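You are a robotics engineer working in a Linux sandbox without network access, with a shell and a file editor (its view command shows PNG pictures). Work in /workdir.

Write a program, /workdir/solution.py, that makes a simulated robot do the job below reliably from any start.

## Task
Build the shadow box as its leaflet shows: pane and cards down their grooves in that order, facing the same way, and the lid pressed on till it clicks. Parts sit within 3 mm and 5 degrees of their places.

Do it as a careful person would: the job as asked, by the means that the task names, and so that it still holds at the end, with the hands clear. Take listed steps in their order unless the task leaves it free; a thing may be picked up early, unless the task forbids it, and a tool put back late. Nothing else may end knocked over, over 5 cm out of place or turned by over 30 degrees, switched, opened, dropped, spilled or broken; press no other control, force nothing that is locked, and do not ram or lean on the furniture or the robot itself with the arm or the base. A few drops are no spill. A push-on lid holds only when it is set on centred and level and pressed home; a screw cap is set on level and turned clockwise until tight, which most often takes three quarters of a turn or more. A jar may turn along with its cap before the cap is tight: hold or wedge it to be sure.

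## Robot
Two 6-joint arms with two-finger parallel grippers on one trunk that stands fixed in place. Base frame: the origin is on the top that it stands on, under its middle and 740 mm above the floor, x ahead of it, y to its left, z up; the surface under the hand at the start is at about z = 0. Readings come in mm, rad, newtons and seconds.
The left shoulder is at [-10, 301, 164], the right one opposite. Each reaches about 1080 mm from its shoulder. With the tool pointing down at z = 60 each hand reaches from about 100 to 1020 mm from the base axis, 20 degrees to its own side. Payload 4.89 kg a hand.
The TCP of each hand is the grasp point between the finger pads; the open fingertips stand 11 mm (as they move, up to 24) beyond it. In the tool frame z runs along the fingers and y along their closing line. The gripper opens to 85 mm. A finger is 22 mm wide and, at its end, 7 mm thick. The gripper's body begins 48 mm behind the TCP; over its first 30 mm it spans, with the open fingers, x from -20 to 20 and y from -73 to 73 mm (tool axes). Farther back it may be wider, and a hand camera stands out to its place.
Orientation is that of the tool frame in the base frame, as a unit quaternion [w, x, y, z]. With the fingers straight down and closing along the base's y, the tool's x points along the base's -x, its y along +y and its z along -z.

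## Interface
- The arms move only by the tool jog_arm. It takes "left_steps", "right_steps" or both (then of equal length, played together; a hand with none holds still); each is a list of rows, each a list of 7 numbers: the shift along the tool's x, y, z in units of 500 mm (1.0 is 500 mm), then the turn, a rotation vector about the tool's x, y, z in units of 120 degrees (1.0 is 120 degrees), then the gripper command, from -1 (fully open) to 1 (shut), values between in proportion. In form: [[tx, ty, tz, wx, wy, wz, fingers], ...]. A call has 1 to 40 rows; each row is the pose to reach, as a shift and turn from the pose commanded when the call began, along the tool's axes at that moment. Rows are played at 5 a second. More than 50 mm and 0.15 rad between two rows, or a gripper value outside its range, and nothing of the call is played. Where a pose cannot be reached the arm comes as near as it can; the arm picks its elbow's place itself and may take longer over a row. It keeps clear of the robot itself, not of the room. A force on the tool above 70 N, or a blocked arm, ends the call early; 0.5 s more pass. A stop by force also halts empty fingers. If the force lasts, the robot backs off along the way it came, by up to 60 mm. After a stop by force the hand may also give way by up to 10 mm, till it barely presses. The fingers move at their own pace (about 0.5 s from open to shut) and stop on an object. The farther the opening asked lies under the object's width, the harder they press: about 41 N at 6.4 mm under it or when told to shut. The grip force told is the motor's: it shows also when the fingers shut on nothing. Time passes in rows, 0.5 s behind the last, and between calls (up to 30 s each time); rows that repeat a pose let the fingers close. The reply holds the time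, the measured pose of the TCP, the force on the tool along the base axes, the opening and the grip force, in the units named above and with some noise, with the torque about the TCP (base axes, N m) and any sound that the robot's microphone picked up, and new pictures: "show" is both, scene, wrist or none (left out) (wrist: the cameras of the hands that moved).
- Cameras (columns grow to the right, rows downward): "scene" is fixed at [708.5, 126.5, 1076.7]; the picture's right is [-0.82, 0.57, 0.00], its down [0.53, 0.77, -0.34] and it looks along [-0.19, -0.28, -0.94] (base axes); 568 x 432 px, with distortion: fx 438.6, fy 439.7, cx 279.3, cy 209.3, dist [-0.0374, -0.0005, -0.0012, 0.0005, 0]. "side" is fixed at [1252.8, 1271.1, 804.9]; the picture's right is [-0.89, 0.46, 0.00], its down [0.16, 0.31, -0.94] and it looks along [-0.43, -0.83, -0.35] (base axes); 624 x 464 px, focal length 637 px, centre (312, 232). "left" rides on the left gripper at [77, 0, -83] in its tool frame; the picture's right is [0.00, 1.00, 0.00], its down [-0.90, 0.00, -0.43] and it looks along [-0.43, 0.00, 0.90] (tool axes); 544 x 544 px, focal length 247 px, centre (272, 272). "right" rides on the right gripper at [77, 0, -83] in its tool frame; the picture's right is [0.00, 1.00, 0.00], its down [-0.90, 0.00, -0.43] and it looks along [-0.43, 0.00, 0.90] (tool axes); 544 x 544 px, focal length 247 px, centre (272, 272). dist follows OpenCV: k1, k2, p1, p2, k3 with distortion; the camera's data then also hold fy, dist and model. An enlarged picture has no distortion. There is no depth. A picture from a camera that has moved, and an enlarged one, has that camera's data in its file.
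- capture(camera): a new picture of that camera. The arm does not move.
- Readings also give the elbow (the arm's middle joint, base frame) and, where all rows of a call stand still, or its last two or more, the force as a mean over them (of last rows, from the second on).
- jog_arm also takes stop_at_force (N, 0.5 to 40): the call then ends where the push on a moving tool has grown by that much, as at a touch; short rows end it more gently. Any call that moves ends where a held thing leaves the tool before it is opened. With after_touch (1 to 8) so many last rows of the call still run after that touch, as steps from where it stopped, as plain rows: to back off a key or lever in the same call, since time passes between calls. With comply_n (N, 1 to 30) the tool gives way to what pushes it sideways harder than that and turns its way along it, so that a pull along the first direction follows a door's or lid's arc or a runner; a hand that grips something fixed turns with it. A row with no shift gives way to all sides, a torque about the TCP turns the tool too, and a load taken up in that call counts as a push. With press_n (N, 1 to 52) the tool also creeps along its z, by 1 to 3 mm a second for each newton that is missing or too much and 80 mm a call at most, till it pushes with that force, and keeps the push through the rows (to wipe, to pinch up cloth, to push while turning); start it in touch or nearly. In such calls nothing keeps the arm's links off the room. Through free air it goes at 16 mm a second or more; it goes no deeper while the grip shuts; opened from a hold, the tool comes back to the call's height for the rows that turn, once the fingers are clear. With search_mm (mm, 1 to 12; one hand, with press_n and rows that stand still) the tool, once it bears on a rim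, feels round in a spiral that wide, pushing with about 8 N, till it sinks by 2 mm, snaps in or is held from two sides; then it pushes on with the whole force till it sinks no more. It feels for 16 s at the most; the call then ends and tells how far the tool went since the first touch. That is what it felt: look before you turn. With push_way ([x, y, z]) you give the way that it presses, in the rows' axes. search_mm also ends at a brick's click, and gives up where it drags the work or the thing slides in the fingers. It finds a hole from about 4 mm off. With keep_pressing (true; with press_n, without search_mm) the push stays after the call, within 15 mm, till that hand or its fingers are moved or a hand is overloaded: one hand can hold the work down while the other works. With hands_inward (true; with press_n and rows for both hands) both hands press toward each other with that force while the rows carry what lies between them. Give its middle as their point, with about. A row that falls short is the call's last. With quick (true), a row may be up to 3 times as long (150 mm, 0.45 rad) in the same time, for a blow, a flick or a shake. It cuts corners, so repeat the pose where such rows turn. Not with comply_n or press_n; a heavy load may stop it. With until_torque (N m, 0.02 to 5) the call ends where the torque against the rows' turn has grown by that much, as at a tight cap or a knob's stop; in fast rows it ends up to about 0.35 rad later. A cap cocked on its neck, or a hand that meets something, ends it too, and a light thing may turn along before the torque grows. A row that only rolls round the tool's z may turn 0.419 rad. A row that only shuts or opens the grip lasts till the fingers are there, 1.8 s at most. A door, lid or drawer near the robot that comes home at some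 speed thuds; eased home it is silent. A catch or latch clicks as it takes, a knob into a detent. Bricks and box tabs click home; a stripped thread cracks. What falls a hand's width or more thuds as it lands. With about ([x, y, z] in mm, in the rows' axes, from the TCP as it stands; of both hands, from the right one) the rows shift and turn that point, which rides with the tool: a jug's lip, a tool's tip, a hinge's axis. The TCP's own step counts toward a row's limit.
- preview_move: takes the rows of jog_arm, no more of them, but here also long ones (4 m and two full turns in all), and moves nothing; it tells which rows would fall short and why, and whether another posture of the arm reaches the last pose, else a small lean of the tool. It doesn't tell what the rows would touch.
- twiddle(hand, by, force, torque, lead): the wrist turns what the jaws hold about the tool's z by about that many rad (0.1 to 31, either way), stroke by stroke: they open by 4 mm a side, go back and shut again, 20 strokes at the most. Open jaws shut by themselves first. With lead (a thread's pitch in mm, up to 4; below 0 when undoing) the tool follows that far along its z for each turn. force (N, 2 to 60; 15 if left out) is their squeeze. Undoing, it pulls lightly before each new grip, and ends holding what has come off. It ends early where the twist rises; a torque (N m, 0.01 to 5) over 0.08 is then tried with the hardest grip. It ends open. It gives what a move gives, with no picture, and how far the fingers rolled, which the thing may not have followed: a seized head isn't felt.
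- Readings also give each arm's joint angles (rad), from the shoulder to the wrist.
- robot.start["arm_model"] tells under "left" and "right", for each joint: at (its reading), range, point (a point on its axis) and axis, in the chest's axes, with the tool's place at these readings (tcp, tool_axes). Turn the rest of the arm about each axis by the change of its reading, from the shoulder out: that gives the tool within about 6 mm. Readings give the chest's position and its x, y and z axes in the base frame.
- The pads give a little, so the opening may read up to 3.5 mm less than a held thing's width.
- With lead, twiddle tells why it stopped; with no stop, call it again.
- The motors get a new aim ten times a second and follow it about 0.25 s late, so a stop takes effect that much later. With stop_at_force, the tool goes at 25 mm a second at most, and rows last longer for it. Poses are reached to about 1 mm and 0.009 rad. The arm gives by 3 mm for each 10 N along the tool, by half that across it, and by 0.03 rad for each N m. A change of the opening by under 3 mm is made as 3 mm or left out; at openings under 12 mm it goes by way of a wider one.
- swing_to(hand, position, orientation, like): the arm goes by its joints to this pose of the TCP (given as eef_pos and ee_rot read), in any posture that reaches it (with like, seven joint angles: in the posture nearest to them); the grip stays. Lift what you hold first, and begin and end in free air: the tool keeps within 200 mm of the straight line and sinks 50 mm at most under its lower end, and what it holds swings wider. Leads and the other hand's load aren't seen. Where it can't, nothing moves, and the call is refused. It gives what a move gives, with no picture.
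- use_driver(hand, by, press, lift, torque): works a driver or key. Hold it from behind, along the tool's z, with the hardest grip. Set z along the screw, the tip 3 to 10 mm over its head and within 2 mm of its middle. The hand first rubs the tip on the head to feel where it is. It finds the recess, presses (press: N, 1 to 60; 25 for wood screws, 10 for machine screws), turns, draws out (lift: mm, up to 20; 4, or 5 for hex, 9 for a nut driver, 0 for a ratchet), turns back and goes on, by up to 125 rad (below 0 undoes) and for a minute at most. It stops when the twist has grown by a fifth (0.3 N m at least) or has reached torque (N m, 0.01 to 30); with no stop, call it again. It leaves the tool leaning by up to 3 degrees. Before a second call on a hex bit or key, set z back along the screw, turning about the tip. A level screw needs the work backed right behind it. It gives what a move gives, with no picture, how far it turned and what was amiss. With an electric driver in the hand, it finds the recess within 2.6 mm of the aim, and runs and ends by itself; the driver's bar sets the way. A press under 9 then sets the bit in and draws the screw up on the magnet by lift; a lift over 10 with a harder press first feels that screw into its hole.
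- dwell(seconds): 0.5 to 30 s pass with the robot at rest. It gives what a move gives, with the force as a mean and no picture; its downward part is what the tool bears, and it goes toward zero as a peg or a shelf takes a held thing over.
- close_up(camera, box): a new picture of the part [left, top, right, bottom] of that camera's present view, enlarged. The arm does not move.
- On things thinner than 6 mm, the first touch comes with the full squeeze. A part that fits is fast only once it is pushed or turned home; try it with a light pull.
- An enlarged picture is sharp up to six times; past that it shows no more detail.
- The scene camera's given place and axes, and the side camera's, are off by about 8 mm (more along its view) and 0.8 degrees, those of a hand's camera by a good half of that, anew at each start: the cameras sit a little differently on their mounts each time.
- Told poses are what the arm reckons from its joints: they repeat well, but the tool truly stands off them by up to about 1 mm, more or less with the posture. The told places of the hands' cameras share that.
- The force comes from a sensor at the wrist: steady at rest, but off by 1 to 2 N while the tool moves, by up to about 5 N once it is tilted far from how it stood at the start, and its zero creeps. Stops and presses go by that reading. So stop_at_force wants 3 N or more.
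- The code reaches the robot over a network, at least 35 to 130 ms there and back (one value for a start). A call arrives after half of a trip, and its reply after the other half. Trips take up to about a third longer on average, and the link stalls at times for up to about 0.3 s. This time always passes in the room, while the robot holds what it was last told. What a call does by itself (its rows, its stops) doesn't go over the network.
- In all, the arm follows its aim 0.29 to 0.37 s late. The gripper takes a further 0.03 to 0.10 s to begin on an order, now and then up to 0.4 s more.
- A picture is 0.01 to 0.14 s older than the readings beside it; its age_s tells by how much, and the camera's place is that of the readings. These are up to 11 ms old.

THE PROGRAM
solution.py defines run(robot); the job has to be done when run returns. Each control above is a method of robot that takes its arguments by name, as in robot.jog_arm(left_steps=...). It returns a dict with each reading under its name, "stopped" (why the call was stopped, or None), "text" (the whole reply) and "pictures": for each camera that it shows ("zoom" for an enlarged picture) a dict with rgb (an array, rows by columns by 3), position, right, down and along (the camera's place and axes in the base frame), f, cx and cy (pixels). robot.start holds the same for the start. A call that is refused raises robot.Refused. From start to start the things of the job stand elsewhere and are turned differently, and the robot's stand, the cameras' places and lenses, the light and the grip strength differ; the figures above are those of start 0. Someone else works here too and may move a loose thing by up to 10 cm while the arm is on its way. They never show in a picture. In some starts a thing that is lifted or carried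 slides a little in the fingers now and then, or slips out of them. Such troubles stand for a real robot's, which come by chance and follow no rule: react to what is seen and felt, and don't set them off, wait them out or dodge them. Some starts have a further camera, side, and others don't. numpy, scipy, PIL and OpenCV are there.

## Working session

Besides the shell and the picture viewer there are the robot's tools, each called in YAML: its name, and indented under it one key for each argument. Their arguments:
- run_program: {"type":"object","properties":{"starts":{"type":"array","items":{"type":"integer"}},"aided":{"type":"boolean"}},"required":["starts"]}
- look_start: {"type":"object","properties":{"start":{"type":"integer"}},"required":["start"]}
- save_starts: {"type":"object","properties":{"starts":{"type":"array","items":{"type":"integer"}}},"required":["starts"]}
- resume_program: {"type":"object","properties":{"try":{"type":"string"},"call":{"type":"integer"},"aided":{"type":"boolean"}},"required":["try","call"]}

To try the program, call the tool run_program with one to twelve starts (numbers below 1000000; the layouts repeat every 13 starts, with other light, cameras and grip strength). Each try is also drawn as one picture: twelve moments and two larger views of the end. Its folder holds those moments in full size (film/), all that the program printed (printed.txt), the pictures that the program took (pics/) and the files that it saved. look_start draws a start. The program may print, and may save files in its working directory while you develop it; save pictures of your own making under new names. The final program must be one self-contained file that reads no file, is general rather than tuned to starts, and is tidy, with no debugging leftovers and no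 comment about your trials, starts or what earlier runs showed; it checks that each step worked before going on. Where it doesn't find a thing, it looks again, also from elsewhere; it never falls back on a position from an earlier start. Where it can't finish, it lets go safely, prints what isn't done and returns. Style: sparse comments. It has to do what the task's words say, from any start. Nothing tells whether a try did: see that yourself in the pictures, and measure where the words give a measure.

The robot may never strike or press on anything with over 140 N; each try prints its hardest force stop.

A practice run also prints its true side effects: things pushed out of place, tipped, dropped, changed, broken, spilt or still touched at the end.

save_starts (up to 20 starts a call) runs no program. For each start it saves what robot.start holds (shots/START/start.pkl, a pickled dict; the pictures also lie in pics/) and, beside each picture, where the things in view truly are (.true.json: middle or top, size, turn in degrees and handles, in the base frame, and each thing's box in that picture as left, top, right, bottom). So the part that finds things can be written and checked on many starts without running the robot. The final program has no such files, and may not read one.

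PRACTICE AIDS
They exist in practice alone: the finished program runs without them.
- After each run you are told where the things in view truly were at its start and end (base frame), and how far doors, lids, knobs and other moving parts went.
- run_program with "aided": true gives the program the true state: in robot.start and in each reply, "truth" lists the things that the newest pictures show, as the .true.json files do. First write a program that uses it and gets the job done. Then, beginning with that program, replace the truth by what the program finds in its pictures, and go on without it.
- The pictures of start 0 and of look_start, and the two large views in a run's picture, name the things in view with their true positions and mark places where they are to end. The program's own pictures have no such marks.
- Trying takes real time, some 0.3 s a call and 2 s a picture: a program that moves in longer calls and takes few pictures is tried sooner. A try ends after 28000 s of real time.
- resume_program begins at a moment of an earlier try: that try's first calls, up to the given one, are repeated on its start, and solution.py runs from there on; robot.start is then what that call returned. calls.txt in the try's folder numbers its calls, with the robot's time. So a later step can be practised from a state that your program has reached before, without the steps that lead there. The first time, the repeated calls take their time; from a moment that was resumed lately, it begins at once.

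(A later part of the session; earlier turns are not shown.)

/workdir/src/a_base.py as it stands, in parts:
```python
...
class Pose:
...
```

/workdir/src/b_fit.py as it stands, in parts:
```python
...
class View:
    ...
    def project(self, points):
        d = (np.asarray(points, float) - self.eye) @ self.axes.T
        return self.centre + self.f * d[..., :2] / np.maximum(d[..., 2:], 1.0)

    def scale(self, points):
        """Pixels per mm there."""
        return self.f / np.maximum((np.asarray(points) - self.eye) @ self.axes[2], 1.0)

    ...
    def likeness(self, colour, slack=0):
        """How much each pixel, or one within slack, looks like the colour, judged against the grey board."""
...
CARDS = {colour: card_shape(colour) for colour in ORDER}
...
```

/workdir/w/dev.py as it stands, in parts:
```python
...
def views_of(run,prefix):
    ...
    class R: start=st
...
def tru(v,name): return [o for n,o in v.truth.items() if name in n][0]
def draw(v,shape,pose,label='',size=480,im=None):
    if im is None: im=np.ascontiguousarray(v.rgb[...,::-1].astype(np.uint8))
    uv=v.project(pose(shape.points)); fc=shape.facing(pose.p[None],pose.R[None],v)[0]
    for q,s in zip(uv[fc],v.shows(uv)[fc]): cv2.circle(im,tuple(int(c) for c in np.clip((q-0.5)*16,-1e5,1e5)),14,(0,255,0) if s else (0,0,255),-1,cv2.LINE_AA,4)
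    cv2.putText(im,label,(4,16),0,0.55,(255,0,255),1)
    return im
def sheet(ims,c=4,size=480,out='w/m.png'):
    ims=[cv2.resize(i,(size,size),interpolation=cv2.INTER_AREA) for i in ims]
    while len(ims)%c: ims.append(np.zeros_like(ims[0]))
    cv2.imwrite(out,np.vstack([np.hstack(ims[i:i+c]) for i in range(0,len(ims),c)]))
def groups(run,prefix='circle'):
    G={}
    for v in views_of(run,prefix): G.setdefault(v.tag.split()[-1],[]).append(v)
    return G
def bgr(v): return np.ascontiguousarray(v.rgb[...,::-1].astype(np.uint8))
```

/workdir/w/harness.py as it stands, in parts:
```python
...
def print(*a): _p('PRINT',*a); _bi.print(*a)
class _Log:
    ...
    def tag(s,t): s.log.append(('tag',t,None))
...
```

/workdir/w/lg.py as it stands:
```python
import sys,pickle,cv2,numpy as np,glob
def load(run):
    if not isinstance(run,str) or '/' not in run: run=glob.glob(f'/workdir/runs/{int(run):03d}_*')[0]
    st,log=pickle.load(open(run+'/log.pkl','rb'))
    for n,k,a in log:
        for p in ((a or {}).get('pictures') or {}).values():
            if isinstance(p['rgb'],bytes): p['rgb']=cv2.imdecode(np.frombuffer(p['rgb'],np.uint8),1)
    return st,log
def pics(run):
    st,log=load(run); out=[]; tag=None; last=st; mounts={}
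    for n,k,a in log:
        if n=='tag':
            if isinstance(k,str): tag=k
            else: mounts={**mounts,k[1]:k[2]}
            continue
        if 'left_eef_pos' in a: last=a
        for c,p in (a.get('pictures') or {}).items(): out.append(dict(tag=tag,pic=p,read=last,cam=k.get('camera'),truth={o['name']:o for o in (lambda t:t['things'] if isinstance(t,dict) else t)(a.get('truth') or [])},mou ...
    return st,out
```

```bash
cd /workdir && cat src/d_job.py && cat w/harness.py && cat w/dev.py && cat mk.py
```

```text
# ---------------------------------------------------------------- the job

class Job:
    def __init__(self, robot):
        self.hands = [Hand(robot, side) for side in ("left", "right")]
        self.views = [hand.view(robot.start["pictures"][hand.side]) for hand in self.hands]
        self.hand = self.sheet = self.frame = None

    def find_leaflet(self):
        self.sheet, sure = find_sheet(self.views)
        if sure < 0.45:
            raise Trouble("the leaflet was not found")

    def use(self, hand):
        """Gives the room over the board to one hand."""
        if hand is not self.hand:
            other, = (h for h in self.hands if h is not hand)
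            other.go(Pose([240, -270 * other.mirror[1], 640], attitude(0)), step=48)
            self.hand = hand

    def travel(self, goal):
        """To a pose above everything on the board, clear of the leaflet."""
        hand = self.hand
        high = max(hand.aim.p[2], goal.p[2], 330)
        hub = Pose([420, 0.5 * (hand.aim.p[1] + goal.p[1]), high], attitude(0))
        ways = [goal], [hub, goal]
        hand.go(*max(ways, key=lambda way: min(hand.room([hand.aim, *way], self.sheet), 10)), step=45)

    def survey(self, turn_of):
        """New pictures of the whole board, each turn from another place."""
        middle = self.frame.p[1] if self.frame else 0
        if self.hand is None:
            self.use(self.hands[int(middle < 0)])
        x, aside, z, lean = LOOKOUTS[turn_of]
        own = -self.hand.mirror[1]
        y = own * max(own * middle + aside, -40)
        self.travel(self.hand.eye_at(np.array([x, y, z]), attitude(0, lean)))
        self.views = [self.hand.look(box([330, middle + dy - 110, BOARD_Z], [620, middle + dy + 110, RIM_Z]))
                      for dy in (-220, 0, 220)]

    def locate(self, shape, z, yaws):
        """Roughly where a thing stands on the board, or None."""
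        for turn_of in range(len(LOOKOUTS) + 1):
            if self.views:
                pose, sure = shape.find(self.views, Pose.flat(480, 0, z, 0), (200, 440, yaws), 4)
                if sure > 0.25:
                    return pose
            if turn_of < len(LOOKOUTS):
                self.survey(turn_of)
        return None

    def circle(self, point, size):
        """Pictures of the place round a point, from three sides."""
        hand, views = self.hand, []
        corners = box([*point[:2] - size, 0], [*point[:2] + size, CARD_H])
        for x, y, z, yaw, lean in VIEWPOINTS:
            pose = hand.eye_at(np.array([point[0] + x, point[1] + y, z]), attitude(yaw, lean))
            if len(views) < 3 and hand.room([pose], self.sheet) > 10:
                self.travel(pose)
                views.append(hand.look(corners, 0))
        return views

    def calibrate(self):
        hand = self.hand
        for _ in range(3):
            if hand.calibrated:
                return
            views = []
            for yaw, lean, height, aside in ((90, 0, 150, 25), (90, 25, 220, 0), (-90, 0, 220, 15), (-90, 25, 170, 0)):
                eye = self.frame.raised(height).p + aside * attitude(yaw)[:, 0]
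                self.travel(hand.eye_at(eye, attitude(yaw, lean)))
                views.append(hand.look(self.frame(RIM), 28))
            mount, frame, sure = fit_mount(views, self.frame, hand.mount)
            if sure > 0.72:
                hand.mount, hand.calibrated, self.frame = mount, True, frame
            else:
                self.views = []
                self.find_frame()
        if not hand.calibrated:
            raise Trouble("the frame could not be measured")

    def find_frame(self):
        frame = self.locate(FRAME, RIM_Z, 45)
        if frame is None:
            raise Trouble("the frame was not found")
        self.frame = frame

    def see_frame(self, R, held=None):
        """Measures the frame from above, with the tool set as R in the frame's axes. Returns the picture."""
        hand = self.hand
        for _ in range(4):
            self.travel(hand.watching(self.frame.p, self.frame.R @ R, 200))
            for points, spans, step in ((self.frame(RIM), (12, 12, 5), 1.5), (None, (130, 130, 45), 4)):
                view = hand.look(points, 28)
                if held is not None:
                    view.cover((hand.pose @ held)(box([-2.5, -73, -CARD_H - 10], [2.5, 73, 0])))
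                frame, sure = FRAME.find([view], self.frame, spans, step)
                if sure > (0.5 if step < 2 else 0.35):
                    moved = np.linalg.norm(frame(RIM) - self.frame(RIM), axis=1).max()
                    self.frame = frame
                    if moved < 6 and step < 2:
                        return view
                    break
            else:
                self.views = []
                self.find_frame()
        raise Trouble("the frame could not be measured")

    def choose(self, holds, path):
        """Takes the hand and the hold that leave most room along the path of a thing."""
        def worth(option):
            hand, (held, cost) = option
            room = hand.room([pose @ held.inverse() for pose in path], self.sheet)
            return min(room, 30) + room / 200 + 2 * (hand is self.hand) - cost

        hand, (held, _) = max(product(self.hands, holds), key=worth)
        self.use(hand)
        self.calibrate()
        return hand, held

    def seat(self, groove):
        """Where a card's top edge is when it is flush with the rim over its groove."""
        return self.frame @ Pose.flat((groove - 3) * GROOVE_PITCH, 0, 0, 0)

    def pick_card(self, groove):
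        """Returns the card's pose in the tool's axes once it is in the fingers, else None."""
        shape = CARDS[ORDER[groove]]
        card = self.locate(shape, BOARD_Z + CARD_H, 8)
        if card is None:
            raise Trouble(f"the {ORDER[groove]} piece was not found")
        card = Pose.flat(*card.p[:2], BOARD_Z + CARD_H, card.yaw)
        holds = [(tipped(aside * attitude(yaw)[:, 0] - 27 * UP, attitude(yaw, lean)).inverse(), cost)
                 for yaw in (90, -90) for lean, aside, cost in ((-10, 0, 0), (-20, 0, 3), (-20, 25, 8))]
        over, seat = np.array([-55, 0, 150]), self.seat(groove)
        hand, held = self.choose(holds, [seat.raised(130), card.shifted(over), card, card.raised(150),
                                         seat.raised(130), seat.raised(30)])
        hand.aperture = 30
        self.travel(card.shifted(over) @ held.inverse())
        view = hand.look(card(box([-8, -80, -CARD_H], [8, 80, 0])))
        card, sure = shape.find([view], card, (18, 18, 5), 1.5)
        if sure < 0.45:
            self.views = []
            return None
        card = Pose.flat(*card([0, 0, -85])[:2], BOARD_Z + CARD_H, card.yaw)
        grasp = card @ held.inverse()
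        hand.go(grasp.raised(38))
        if hand.move(grasp, stop_at_force=5):
            hand.go(grasp.raised(150))
            self.views = []
            return None
        hand.settle(grasp)
        hand.fingers(0)
        return hand.pose.inverse() @ card

    def put_card(self, groove, held):
        hand = self.hand

        def at(height):
            return self.seat(groove).raised(CARD_H + height) @ held.inverse()

        hand.go(hand.aim.raised(152))
        self.see_frame(held.R.T, held)
        hand.go(at(31))
        hand.settle(at(14), held([0, 0, -CARD_H]))
        if hand.creep(at(-14), 1.2, 4):
            raise Trouble("hit the rim")
        lowest = hand.aim(box([-11, 0, TIP], [11, 0, TIP]))[:, 2].min()
        hand.move(hand.aim.raised(self.frame.p[2] + 2 - lowest), stop_at_force=10)
        hand.fingers(14)
        hand.go(hand.aim.raised(40))
        hand.aperture = 30
        self.see_frame(held.R.T)

    def fit_card(self, groove):
        for _ in range(3):
            held = self.pick_card(groove)
            if held is None:
                continue
            try:
                return self.put_card(groove, held)
            except Trouble:
                if self.hand.read("opening") > 0.8:
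                    raise
                self.hand.fingers(30)
                self.hand.go(self.hand.aim.raised(max(0, 260 - self.hand.aim.p[2])))
                self.views = []

    def pick_lid(self):
        """Returns the lid's pose in the tool's axes once its knob is in the fingers, else None."""
        lid = self.locate(LID, BOARD_Z + LID_H, 90)
        if lid is None:
            raise Trouble("the lid was not found")
        lid = Pose.flat(*lid.p[:2], BOARD_Z + LID_H, self.frame.yaw + wrap(lid.yaw - self.frame.yaw, 180))
        holds = [(tipped(UP, attitude(yaw)).inverse(), 0) for yaw in (90, -90)]
        hand, held = self.choose(holds, [self.frame.raised(130), lid.raised(150), lid, lid.raised(160),
                                         self.frame.raised(50), self.frame])
        hand.aperture = 50
        self.travel(lid.raised(150) @ held.inverse())
        self.views = []
        for height in (150, 60):
            hand.go(lid.raised(height) @ held.inverse())
            lid, sure = LID.find([hand.look(lid(RIM), 25)], lid, (24, 24, 8), 3)
            if sure < 0.4:
                hand.go(hand.aim.raised(150 - height))
                return None
            lid = Pose.flat(*lid.p[:2], BOARD_Z + LID_H, lid.yaw)
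        grasp = lid @ held.inverse()
        hand.go(grasp.raised(28))
        if not hand.move(grasp, stop_at_force=5):
            hand.settle(grasp)
            hand.fingers(0)
            if abs(hand.read("opening") - KNOB_D) < 4:
                return hand.pose.inverse() @ lid
        hand.fingers(50)
        hand.go(grasp.raised(150))
        return None

    def put_lid(self, held):
        hand = self.hand

        def at(height):
            return self.frame.raised(LID_T + height) @ held.inverse()

        hand.go(hand.aim.raised(160), at(110).shifted([130, 0, 0]))
        view = hand.look(self.frame(RIM), 20)
        view.cover((hand.pose @ held)(box([-37, -81, -LID_H], [37, 81, 0])))
        FRAME.find([view], self.frame, (12, 12, 5), 1.5)
        hand.go(at(45))
        LID.find([hand.look()], hand.pose @ held, (3, 3, 2), 1.5)
        hand.settle(at(14))
        hand.creep(at(-4), 1.5, 6)
        for force in (25, 38, 50):
            hand.play([hand.aim] * 10, press_n=force)
            if "snap" in str(hand.reply.get("heard")):
                break
        hand.aim = hand.pose
        hand.fingers(50)
        hand.move(hand.aim.raised(40))
        hand.aim = hand.pose
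        hand.go(hand.aim.raised(80))
        LID.find([hand.look(self.frame(RIM), 20)], self.frame.raised(LID_T), (8, 8, 4), 1.5)

    def fit_lid(self):
        for _ in range(4):
            held = self.pick_lid()
            if held is None:
                continue
            try:
                return self.put_lid(held)
            except Trouble:
                if self.hand.read("opening") > 0.8:
                    raise
                self.hand.fingers(50)
                self.hand.go(self.hand.aim.raised(max(0, 260 - self.hand.aim.p[2])))
                self.views = []


VIEWPOINTS = [(40, -110, 370, 90, 0), (40, 110, 370, -90, 0), (-130, 0, 400, 0, -10), (110, 0, 370, 0, 15),
              (0, 0, 400, 0, 0)]
LOOKOUTS = [(210, 0, 480, -20), (380, 120, 480, -5), (300, -100, 420, -15)]


def run(robot):
    job = Job(robot)
    job.find_leaflet()
    job.views = []
    job.find_frame()
    for groove in range(len(ORDER)):
        try:
            job.fit_card(groove)
        except Trouble as trouble:
            print("not done:", trouble)
    job.fit_lid()


# ---- practice harness
import pickle as _pk, sys as _sys, os as _os, re as _re, builtins as _bi
np.set_printoptions(precision=1,suppress=True,linewidth=200)
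_m=_re.search(r'start(\d+)',_os.getcwd()); SEED=int(_m.group(1)) if _m else 0
_rng=np.random.default_rng(SEED)
CFG=dict(drops={},fast=False,last=None,only_look=False)
#CFG#
_out=open('log.txt','w',buffering=1)
def _p(*a): _bi.print(*a,file=_out)
def print(*a): _p('PRINT',*a); _bi.print(*a)
class _Log:
    def __init__(s, robot):
        s._r=robot; s.start=robot.start; s.Refused=robot.Refused; s.log=[]; s.truth={}; s._t(robot.start); s.n=0; s.drop=None; s.carried=0
    def _t(s,r):
        t=r.get('truth') or []
        for o in (t['things'] if isinstance(t,dict) else t):
            old=s.truth.get(o['name']); s.truth[o['name']]=o
            if not old or np.linalg.norm(np.subtract(old['centre'],o['centre']))<=2.5: continue
            if _part[0] not in o['name'] or (old['centre'][2]==o['centre'][2]<65): _p('   [moved]',s.n,o['name'],old['centre'],o['centre'],o['yaw'],o['tilt'])
    def __getattr__(s,name):
        f=getattr(s._r,name)
        def call(**k):
            key=next((x for x in k if x.endswith('_steps')),None); cut=False
            if name=='jog_arm' and s.drop is not None and k[key][0][6]>0.99 and max(abs(v) for v in k[key][-1][:3])>0.04:
                rows=k[key]
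                if s.drop<len(rows):
                    rows=[r[:6]+[0.66] if i>=s.drop else r for i,r in enumerate(rows)][:s.drop+3]; k[key]=rows+[rows[-1]]*3; cut=True; s.drop=None
                else: s.drop-=len(rows)
            r=f(**k); s.n+=1
            if cut:
                r=f(**{key:[[0]*6+[1]]*4},show='none'); s.n+=1; r['stopped']='let go by the harness'
            s._t(r); keep={**r,'pictures':{c:{**p,'rgb':cv2.imencode('.png',np.asarray(p['rgb']))[1].tobytes()} for c,p in (r.get('pictures') or {}).items()}}
            s.log.append((name,k,keep))
            if r.get('stopped'):
                side=key[:-6] if key else k.get('hand')
                _p('   [stop]',s.n,r['stopped'][:75],r.get(side+'_eef_pos'),r.get(side+'_wrist_force'),r.get(side+'_wrist_torque'))
            if r.get('heard'): _p('   [heard]',s.n,r['heard'])
            return r
        return call
    def tag(s,t): s.log.append(('tag',t,None))
_R=[None]; _part=['-']; _fast=[False]
def _truth(key):
    return next((o for n,o in _R[0].truth.items() if key in n),None)
def _wrap(cls,name,after=None,before=None):
    f=getattr(cls,name,None)
    if f is None: return
    def g(self,*a,**k):
        if before: before(self,*a,**k)
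        r=f(self,*a,**k)
        if after: after(self,r,*a,**k)
        return r
    setattr(cls,name,g)
def _key(sh): return 'box frame' if sh is FRAME else 'box lid' if sh is LID else sh.colour
def _true_pose(sh):
    t=_truth(_key(sh)); return Pose.flat(*np.add(t['centre'],[0,0,60 if sh is FRAME else -4.5 if sh is LID else 50]),wrap(t['yaw']-90,180))
class _Dummy:
    def cover(s,*a): pass
_look=Hand.look
def _hlook(h,*a,**k):
    who=_sys._getframe(1).f_code.co_name
    if _fast[0] and who not in('calibrate','circle'): return _Dummy()
    _R[0].tag(('mount',h.side,h.mount.copy())); _R[0].tag(who+' '+_part[0]); return _look(h,*a,**k)
Hand.look=_hlook
_find=Shape.find
def _sfind(sh,views,*a,**k):
    if isinstance(views[0],_Dummy): return _true_pose(sh),0.8
    r=_find(sh,views,*a,**k); who=_sys._getframe(1).f_code.co_name
    if who!='fit_mount':
        pose,sure=r[:2]; t=_truth(_key(sh)); extra=''
        if t:
            c=pose([0,0,-60 if sh is FRAME else 4.5 if sh is LID else -50]); extra=f"err {c-t['centre']} {wrap(pose.yaw-t['yaw']+90,180):.1f} tilt {t['tilt']}"
        _p(f'  {_R[0].n} {who} {_key(sh)} {pose.p} {pose.yaw:.1f} sure {sure:.2f} {extra}')
    return r
Shape.find=_sfind
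_locate=Job.locate
Job.locate=lambda j,sh,*a:_true_pose(sh) if _fast[0] else _locate(j,sh,*a)
_wrap(Job,'choose',lambda j,r,*a:_p('  chose',r[0].side,round(heading(r[1].inverse())),r[1].inverse().p,'room',round(r[0].room([p@r[1].inverse() for p in a[1]],j.sheet))))
class _Done(Exception): pass
_fit_card=Job.fit_card
def _fc(j,g):
    _part[0]=ORDER[g]; _p('==',ORDER[g],_R[0].n); _R[0].drop=CFG['drops'].get(g); _fast[0]=CFG['fast'] and (g not in CFG['drops'] or CFG['only_look'])
    if g in CFG['drops']: _p('  drop at row',_R[0].drop)
    try:
        if CFG['only_look']:
            held=j.pick_card(g)
            try: j.put_card(g,held)
            except Trouble:
                j.hand.fingers(85); at=j.hand.pose.p; j.hand.go(j.hand.aim.raised(max(0,280-at[2]))); j.circle(at,150)
                t=_truth(ORDER[g]); _p('  REST',ORDER[g],'from',at,t['centre'],t['yaw'],t['tilt'],t.get('size'))
        else: _fit_card(j,g)
    finally:
        t=_truth(ORDER[g]); f=_truth('box frame')
        if t: _p('  end',np.subtract(t['centre'],f['centre']),t['yaw'],t['tilt'])
    if g==CFG['last']: raise _Done
Job.fit_card=_fc
def _bl(j): _part[0]='lid'; _fast[0]=False; _R[0].drop=CFG['drops'].get(7); _p('== lid',_R[0].n)
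_wrap(Job,'fit_lid',None,_bl)
_fm=fit_mount
def fit_mount(views,frame,mount):
    r=_fm(views,frame,mount); d=r[0]-mount; _p('  mount',d[:3],np.degrees(d[3:]),r[1].p,round(r[1].yaw,2),round(r[2],2)); return r
def _creep(h,*a,**k):
    L=_sys._getframe(2).f_locals; t=_truth(_part[0] if _part[0]!='lid' else 'box lid')
    if t and L.get('held') is not None: _p('  slide',t['centre']-(h.pose@L['held'])([0,0,-50 if _part[0]!='lid' else 4.5]),'tilt',t['tilt'],'grip',h.read('finger_force'))
_wrap(Hand,'creep',before=_creep)
_run=run
def run(robot):
    r=_R[0]=_Log(robot); _fast[0]=CFG['fast']
    try: _run(r)
    except _Done: pass
    finally: _pk.dump((robot.start,r.log),open('log.pkl','wb'))
import sys,time; sys.path.insert(0,'w')
from lg import *
np.set_printoptions(precision=2,suppress=True,linewidth=200)
import glob as _g
for f in ('a_base','b_fit','b_find','c_hand','d_job'): exec(open(f'/workdir/src/{f}.py').read())
def views_of(run,prefix):
    st,P=pics('runs/'+run)
    class R: start=st
    H={s:Hand(R,s) for s in('left','right')}
    for p in P:
        if not (p['tag'] or '').startswith(prefix): continue
        h=H[p['cam']]; h.reply=p['read']; h.mount=p['mounts'].get(p['cam'],h.told_mount)
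        v=h.view(p['pic']); v.truth=p['truth']; v.tag=p['tag']; v.hand=h; v.tool=h.pose; v.opening=float(h.read('opening'))
        yield v
def tru(v,name): return [o for n,o in v.truth.items() if name in n][0]
def draw(v,shape,pose,label='',size=480,im=None):
    if im is None: im=np.ascontiguousarray(v.rgb[...,::-1].astype(np.uint8))
    uv=v.project(pose(shape.points)); fc=shape.facing(pose.p[None],pose.R[None],v)[0]
    for q,s in zip(uv[fc],v.shows(uv)[fc]): cv2.circle(im,tuple(int(c) for c in np.clip((q-0.5)*16,-1e5,1e5)),14,(0,255,0) if s else (0,0,255),-1,cv2.LINE_AA,4)
    cv2.putText(im,label,(4,16),0,0.55,(255,0,255),1)
    return im
def sheet(ims,c=4,size=480,out='w/m.png'):
    ims=[cv2.resize(i,(size,size),interpolation=cv2.INTER_AREA) for i in ims]
    while len(ims)%c: ims.append(np.zeros_like(ims[0]))
    cv2.imwrite(out,np.vstack([np.hstack(ims[i:i+c]) for i in range(0,len(ims),c)]))
def groups(run,prefix='circle'):
    G={}
    for v in views_of(run,prefix): G.setdefault(v.tag.split()[-1],[]).append(v)
    return G
def bgr(v): return np.ascontiguousarray(v.rgb[...,::-1].astype(np.uint8))
import sys,ast,glob
src=''.join(open(f).read() for f in sorted(glob.glob('/workdir/src/*.py')))
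if sys.argv[1:]!=['final']: src+=open('/workdir/w/harness.py').read().replace('#CFG#',' '.join(sys.argv[1:]))
ast.parse(src); open('/workdir/solution.py','w').write(src); print(len(src.splitlines()),'lines')
```

View /workdir/start0/pics/000_side.png

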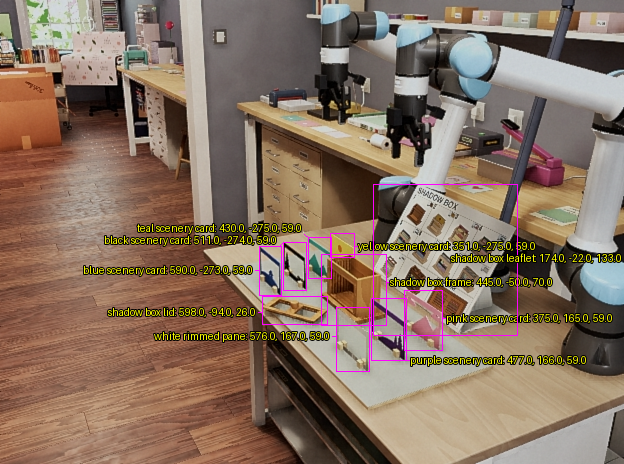

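```bash
cd /workdir && cat w/t23.py; cat w/lg.py; cat w/show.py; cat w/dump.py; ls runs; ls w; ls runs/011_start113; cat runs/011_start113/log.txt
```

```text
from dev import *
import glob,pickle,resource
ref=pickle.load(open('w/rest11.pkl','rb')); ims=[]; out={}
for d in sorted(glob.glob('runs/011_*')):
    for name,V in groups(d[5:]).items():
        t=tru(V[0],name); f=tru(V[0],'box frame'); F=Pose.flat(*f['centre'][:2],130,0); t0=time.process_time()
        mid=np.array(t['centre'])+np.random.default_rng(1).uniform(-80,80,3)
        P,sure=CARDS[name].hunt(V,*landings(CARDS[name],mid,200,F))
        P=right_way_round(V,name,P); out[d[5:],name]=(P.p,P.R)
        sc=scenery_shape(name); m=Pose([0,0,-50],np.eye(3)); ev=[]
        for sg in ((1,1,1),(1,-1,-1),(-1,1,-1),(-1,-1,1)):
            q=P@m@Pose([0,0,0],np.diag(sg))@m.inverse(); ev.append(sc.outlined(q.p[None],q.R[None],V,1.2)[0])
        print(d[14:],name,P([0,0,-50])-t['centre'],round(sure,2),t['tilt'],P.R[:,0],P.R[:,2],np.array(ev),round(time.process_time()-t0,1),resource.getrusage(resource.RUSAGE_SELF).ru_maxrss//1024)
pickle.dump(out,open('w/rest11b.pkl','wb'))
import sys,pickle,cv2,numpy as np,glob
def load(run):
    if not isinstance(run,str) or '/' not in run: run=glob.glob(f'/workdir/runs/{int(run):03d}_*')[0]
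    st,log=pickle.load(open(run+'/log.pkl','rb'))
    for n,k,a in log:
        for p in ((a or {}).get('pictures') or {}).values():
            if isinstance(p['rgb'],bytes): p['rgb']=cv2.imdecode(np.frombuffer(p['rgb'],np.uint8),1)
    return st,log
def pics(run):
    st,log=load(run); out=[]; tag=None; last=st; mounts={}
    for n,k,a in log:
        if n=='tag':
            if isinstance(k,str): tag=k
            else: mounts={**mounts,k[1]:k[2]}
            continue
        if 'left_eef_pos' in a: last=a
        for c,p in (a.get('pictures') or {}).items(): out.append(dict(tag=tag,pic=p,read=last,cam=k.get('camera'),truth={o['name']:o for o in (lambda t:t['things'] if isinstance(t,dict) else t)(a.get('truth') or [])},mounts=mounts))
    return st,out
import sys; sys.path.insert(0,'w')
from lg import *
# show.py out size cols run:tag[:index] ...
out,size,c=sys.argv[1],int(sys.argv[2]),int(sys.argv[3]); ims=[]; cache={}
for spec in sys.argv[4:]:
    run,tag,*ix=spec.split(':'); run='runs/'+run
    if run not in cache: cache[run]=pics(run)[1]
    sel=[p for p in cache[run] if (p['tag'] or '').startswith(tag)]
    if ix: sel=[sel[int(i)] for i in ix[0].split(',')]
    for p in sel:
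        im=cv2.resize(np.ascontiguousarray(np.asarray(p['pic']['rgb'])[...,::-1]),(size,size),interpolation=cv2.INTER_AREA)
        cv2.putText(im,run[5:]+' '+str(p['tag']),(4,16),0,0.5,(255,0,255),1); ims.append(im)
print(len(ims),p['pic']['rgb'].shape)
while len(ims)%c: ims.append(np.zeros_like(ims[0]))
cv2.imwrite(out,np.vstack([np.hstack(ims[i:i+c]) for i in range(0,len(ims),c)]))
import sys; sys.path.insert(0,'w')
from lg import *
st,log=load(sys.argv[1]); a0,a1=int(sys.argv[2]),int(sys.argv[3]); names=sys.argv[4].split(',') if len(sys.argv)>4 else []
c=0
for i,(n,k,a) in enumerate(log):
    if n!='tag': c+=1
    if not a0<=i+1<=a1: continue
    if n=='tag': print(i+1,'TAG',k if isinstance(k,str) else k[0]); continue
    s=[x[:-6] for x in k if x.endswith('steps')]; s=s[0] if s else None
    out=f'{i+1} c{c} {n} '
    if s: out+=f"{s} {len(k[s+'_steps'])} t={a['time']} {a[s+'_eef_pos']} F{a[s+'_wrist_force']} T{a[s+'_wrist_torque']} o{a[s+'_opening']} g{a[s+'_finger_force']} {(a['stopped'] or '')[:70]} {a.get('heard','')}"
    t=a.get('truth') or []; t=t['things'] if isinstance(t,dict) else t
    for o in t:
        if any(m in o['name'] for m in names): out+=f" | {o['name'][:16]} {o['centre']} y{o['yaw']} t{o['tilt']}"
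    print(out)
002_start0
003_start0
004_start1
005_start1
006_start1
007_start1
007_start2
008_start0
008_start10
008_start2
009_start0
009_start10
010_start101
010_start102
010_start103
010_start104
010_start105
010_start106
010_start107
010_start108
010_start109
010_start110
010_start111
010_start112
011_start113
011_start114
011_start115
011_start116
011_start117
011_start118
011_start119
011_start120
011_start121
011_start122
011_start123
011_start124
aided.py
cal4.npy
cal4.pkl
dev.py
dump.py
geo.py
harness.py
kin.py
leaf.pkl
lg.py
lib0.py
m.png
m2.png
mont.py
rest11.pkl
rest11b.pkl
show.py
t1.py
t10.py
t11.py
t12.py
t13.py
t14.py
t15.py
t16.py
t17.py
t2.py
t20.py
t21.py
t22.py
t23.py
t3.py
t4.py
t5.py
t6.py
t7.py
t8.py
t9.py
calls.txt
film
film.png
log.pkl
log.txt
pics
printed.txt
solution.py
== yellow 0
  mount [-6.9  1.3  2.2] [-0.   0.  -0.6] [445.1  -0.1 130.2] 0.08 0.9
  chose left -90 [-0.   4.2 -3.4] room 97
  slide [ 0.1  0.2 -0. ] tilt 0 grip 21.8
  end [-27.   1.   3.] 90.0 0
== pink 23
  drop at row 5
  chose left 90 [-0.  -4.2 -3.4] room 106
   [stop] 32 let go by the harness [375.7, 200.3, 252.9] [0.0, -0.1, -0.2] [0.02, 0.01, 0.01]
  REST pink from [375.7 200.3 252.9] [327.0, 205.0, 16.0] 92.0 105 [140.0, 2.0, 100.0]
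  end [-118.  205.  -54.] 92.0 105
== teal 40
  drop at row 15
  chose left -90 [-0.   4.2 -3.4] room 69
   [stop] 48 let go by the harness [449.9, -21.0, 261.0] [0.4, -0.4, 0.2] [0.04, 0.05, -0.02]
  REST teal from [449.9 -21.  261. ] [482.0, -182.0, 67.0] 0.0 88 [140.0, 2.0, 100.0]
  end [  37. -182.   -3.] 0.0 88
```

```bash
cd /workdir && cat > w/t24.py <<'E'
from dev import *
import glob,pickle
ref=pickle.load(open('w/rest11b.pkl','rb')); ims=[]
for d in sorted(glob.glob('runs/011_*')):
    for name,V in groups(d[5:]).items():
        t=tru(V[0],name); P=Pose(*ref[d[5:],name])
        c=P([0,0,-50]); cs=P([[0,-70,0],[0,70,0],[0,70,-100],[0,-70,-100]])
        print(d[14:],name,c.round(),'n',P.R[:,0],'up',P.R[:,2],'corner z',cs[:,2].round())
        v=V[0]; im=draw(v,CARDS[name],P,d[14:]+' '+name)
        u=v.project(np.array(t['centre']))
        s=int(130*v.scale(np.array(t['centre'])))
        M=np.float32([[1,0,s-u[0]],[0,1,s-u[1]]]); im=cv2.warpAffine(im,M,(2*s,2*s)); im=cv2.resize(im,(300,300)); cv2.putText(im,d[14:]+' '+name,(4,16),0,0.55,(255,0,255),1); ims.append(im)
sheet(ims,6,300)
E
python3 w/t24.py
```

```text
113 pink [326. 205.  15.] n [-0.26 -0.    0.97] up [-0.97 -0.04 -0.26] corner z [ 3.  2. 27. 29.]
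113 teal [ 483. -182.   66.] n [ 0.8  -0.04 -0.6 ] up [-0.03 -1.    0.03] corner z [ 12. 124. 121.   9.]
114 yellow [426.  96. 143.] n [ 0.99 -0.04 -0.09] up [0.1  0.57 0.82] corner z [224. 144.  62. 142.]
114 blue [419. 107. 151.] n [ 0.6  -0.12  0.79] up [-0.78  0.11  0.61] corner z [180. 184. 123. 119.]
115 blue [ 543. -160.   53.] n [ 0.56 -0.    0.83] up [-0.83  0.01  0.56] corner z [81. 81. 25. 25.]
115 black [448.  49. 163.] n [ 0.96 -0.    0.29] up [-0.29 -0.    0.96] corner z [210. 211. 115. 115.]
115 pane [474. 309.  25.] n [ 0.   -0.18  0.98] up [-0.59  0.79  0.15] corner z [25. 40. 25. 10.]
116 yellow [ 384. -304.   52.] n [ 0.55 -0.01 -0.83] up [ 0.83 -0.01  0.55] corner z [80. 80. 24. 24.]
116 pink [440. -90. 142.] n [ 1.    0.01 -0.04] up [ 0.04 -0.66  0.75] corner z [134. 226. 151.  59.]
117 yellow [ 305. -276.   17.] n [-0.25 -0.    0.97] up [-0.94  0.23 -0.24] corner z [ 1.  9. 34. 26.]
117 pane [323.  44.  59.] n [ 0.73 -0.02 -0.68] up [ 0.04 -1.    0.07] corner z [ 12. 114. 107.   5.]
118 teal [ 431. -206.   66.] n [ 1. -0. -0.] up [ 0.   -0.11  0.99] corner z [108. 124.  24.   9.]
118 pane [329. -28.  10.] n [-0.  0. -1.] up [ 1.   -0.02 -0.  ] corner z [10. 10. 11. 10.]
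119 teal [ 371. -323.   26.] n [-0.01 -0.    1.  ] up [-1.   -0.   -0.01] corner z [25. 25. 26. 26.]
119 purple [ 447. -106.   78.] n [ 0.99  0.   -0.16] up [-0.  1. -0.] corner z [147.   9.   9. 147.]
119 pane [535.  -4.  18.] n [-0.13 -0.09 -0.99] up [-0.78 -0.6   0.16] corner z [26. 25.  9. 10.]
120 teal [ 370. -120.   26.] n [-0.01 -0.    1.  ] up [-1.    0.   -0.01] corner z [25. 26. 26. 26.]
120 blue [ 580. -118.   58.] n [ 1. -0. -0.] up [ 0.   -0.01  1.  ] corner z [108. 109.   9.   8.]
120 pane [518. 319.  27.] n [ 0.04 -0.    1.  ] up [-1.   -0.    0.04] corner z [29. 30. 25. 25.]
121 teal [ 424. -193.   60.] n [ 1.   -0.    0.04] up [-0.04 -0.    1.  ] corner z [109. 110.  10.   9.]
121 purple [477. 259.  60.] n [ 1.   -0.01 -0.  ] up [0. 0. 1.] corner z [110. 110.  10.  10.]
122 black [ 507. -125.   69.] n [1.   0.02 0.07] up [-0.07  0.14  0.99] corner z [128. 108.   9.  29.]
122 pane [521. 302.  26.] n [-0.01  0.02 -1.  ] up [-1.   -0.01  0.01] corner z [27. 25. 24. 26.]
123 yellow [ 387. -190.   45.] n [ 0.7   0.05 -0.71] up [0.71 0.05 0.7 ] corner z [80. 80. 10. 10.]
123 pane [324. 126.  49.] n [ 0.75 -0.04 -0.65] up [ 0.65 -0.05  0.76] corner z [86. 87. 12. 10.]
124 black [ 514. -240.   18.] n [ 0.12 -0.03 -0.99] up [-0.13 -0.99  0.01] corner z [10. 27. 26.  9.]
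124 pane [538.  44.  27.] n [ 0.01  0.02 -1.  ] up [1.   0.07 0.01] corner z [26. 28. 27. 25.]
```

View /workdir/w/m.png

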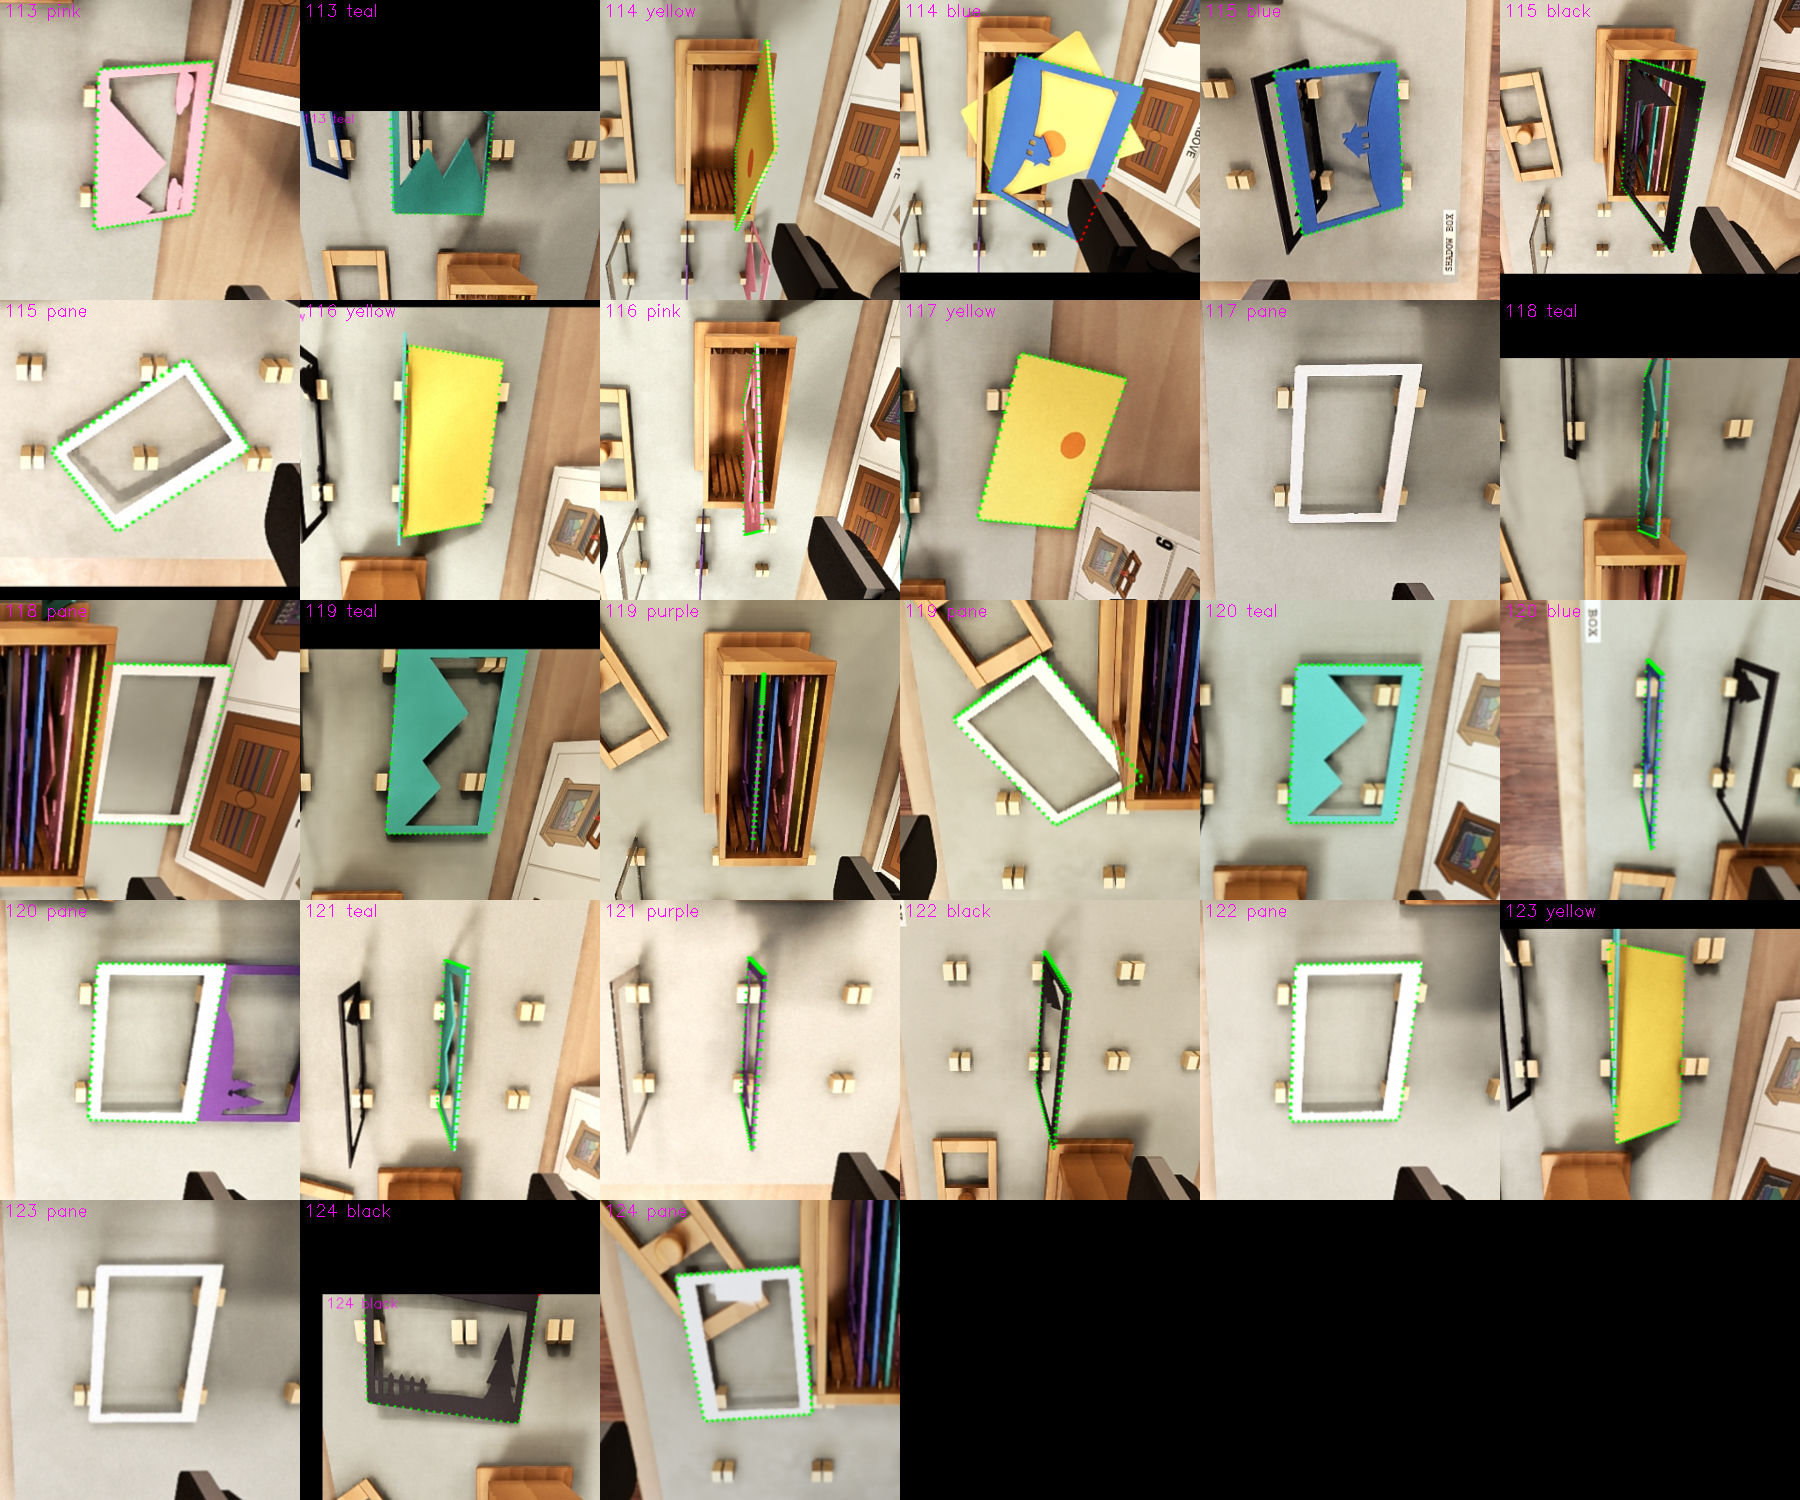

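```bash
cd /workdir && cat > w/t25.py <<'E'
from dev import *
import glob
ims=[]
for run in ('010_start101','010_start103'):
  try:
    V=list(views_of(run,'pick_'))
  except Exception as e: print(e); continue
  for v in V:
    name=v.tag.split()[-1]
    if name not in('teal','pane','purple'): continue
    t=tru(v,name); c=np.array(t['centre'])
    for dy in (-40,40):
        p=np.array([c[0],c[1]+dy,20]); u=v.project(p); s=22*v.scale(p); k=150/s
        M=np.float32([[k,0,150-k*u[0]],[0,k,150-k*u[1]]]); im=cv2.warpAffine(bgr(v),M,(300,300),flags=cv2.INTER_CUBIC); cv2.putText(im,f'{name} {v.scale(p):.1f}',(4,16),0,0.55,(255,0,255),1); ims.append(im)
sheet(ims[:12],6,300)
E
python3 w/t25.py
```

```text
(no output)
```

View /workdir/w/m.png

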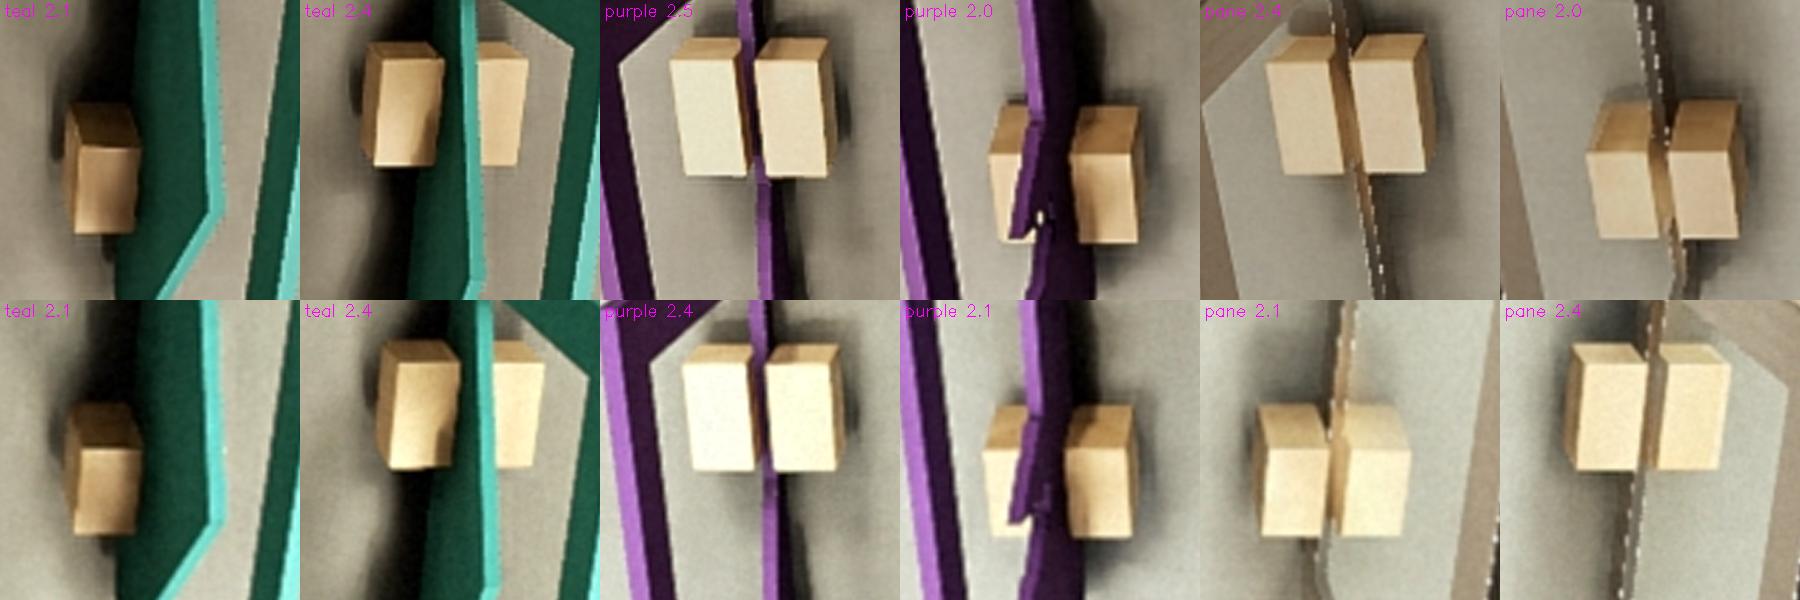

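```bash
cd /workdir && grep -h slide runs/010_*/printed.txt runs/010_*/log.txt runs/011_*/log.txt 2>/dev/null | awk '{l=$0; gsub(/[\[\]]/," "); if (($2*$2+$3*$3+$4*$4)>1.0) print l}' | head -30; cat > w/t26.py <<'E'
from dev import *
import glob,pickle
ref=pickle.load(open('w/rest11b.pkl','rb')); ims=[]
for run in ('011_start117','011_start123'):
    V=groups(run)['pane']; P=Pose(*ref[run,'pane'])
    for v in V: ims.append(draw(v,CARDS['pane'],P,run))
    ims.append(cv2.cvtColor((V[0].likeness('pane')*255).astype(np.uint8),cv2.COLOR_GRAY2BGR))
sheet(ims,4,420)
E
python3 w/t26.py; python3 - <<'E'
import pickle
st,log=pickle.load(open('/workdir/runs/011_start113/log.pkl','rb'))
m=st['arm_model']['left']
for k in m: print(k,m[k])
E
```

```text
  slide [-1.  -0.6 -0.1] tilt 0 grip 29.0
  slide [-1.  -0.6 -0.2] tilt 0 grip 35.2
  slide [-0.8  0.6  0.1] tilt 0 grip 15.0
  slide [-0.9  0.3  0.4] tilt 1 grip 15.1
  slide [-0.8  0.7 -3.4] tilt 0 grip 23.2
  slide [-1.1  0.6  0.1] tilt 0 grip 22.9
  slide [-1.5  0.3 -0.6] tilt 1 grip 23.6
  slide [ 0.5  0.7 -5.9] tilt 1 grip 26.5
  slide [0.  1.3 0.4] tilt 0 grip 25.8
  slide [-0.1  1.  -0.2] tilt 1 grip 26.3
  slide [-0.1  1.   0.5] tilt 0 grip 32.9
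  slide [  0.2  -0.  -20.7] tilt 0 grip 22.8
  slide [-0.6  0.7 -0.6] tilt 0 grip 22.0
  slide [-0.6  1.4 -0.2] tilt 0 grip 21.8
  slide [-0.2  1.1  0.3] tilt 0 grip 22.0
  slide [ 0.   1.1 -0.1] tilt 0 grip 22.2
  slide [-0.1  1.1 -0.3] tilt 0 grip 22.8
  slide [-0.   1.1  0.3] tilt 0 grip 29.4
  slide [0.9 0.2 0.4] tilt 0 grip 25.6
  slide [-1.2  0.1 -0.5] tilt 0 grip 32.9
  slide [-0.2 -1.2  0.1] tilt 0 grip 37.4
  slide [ 0.3 -1.3  0.2] tilt 0 grip 37.1
  slide [-0.9  0.4 -0.5] tilt 0 grip 36.6
  slide [-0.9 -0.8  0.4] tilt 0 grip 36.9
  slide [-1.  -0.7  0.2] tilt 0 grip 43.4
  slide [ 1.   0.1 -0.1] tilt 0 grip 25.2
  slide [ 3.1 -0.8  0.8] tilt 2 grip 25.1
  slide [0.8 0.8 0.7] tilt 0 grip 28.8
  slide [ 1.  -0.3 -0.2] tilt 0 grip 14.9
  slide [1.2 0.3 0.2] tilt 0 grip 15.6
at [0.39375, 0.01414, 0.0, 1.37392, 1.38789, 1.57115, 0.3934]
range [[-2.96706, 2.96706], [-1.65806, 1.95477], [0.0, 0.0], [0.03491, 2.86234], [-1.15192, 4.76475], [-2.96706, 2.96706], [-3.05433, 3.05433]]
point [[60.0, 420.0, 0.0], [7.0, 292.6, 0.0], [7.0, 292.6, 0.0], [62.9, 411.2, 425.0], [418.9, 263.3, 496.2], [370.1, 146.0, 496.2], [462.5, 107.7, 396.2]]
axis [[0.0, 0.0, -1.0], [0.3837, 0.9235, 0.0], [0.0, 0.0, 0.0], [0.3837, 0.9235, 0.0], [-0.3837, -0.9235, 0.0], [0.9235, -0.3837, -0.0002], [0.0, -0.0004, 1.0]]
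slides [False, False, False, False, False, False, False]
tcp [462.5, 107.7, 254.1]
tool_axes [[-1.0, 0.0005, 0.0], [0.0005, 1.0, 0.0004], [0.0, 0.0004, -1.0]]
```

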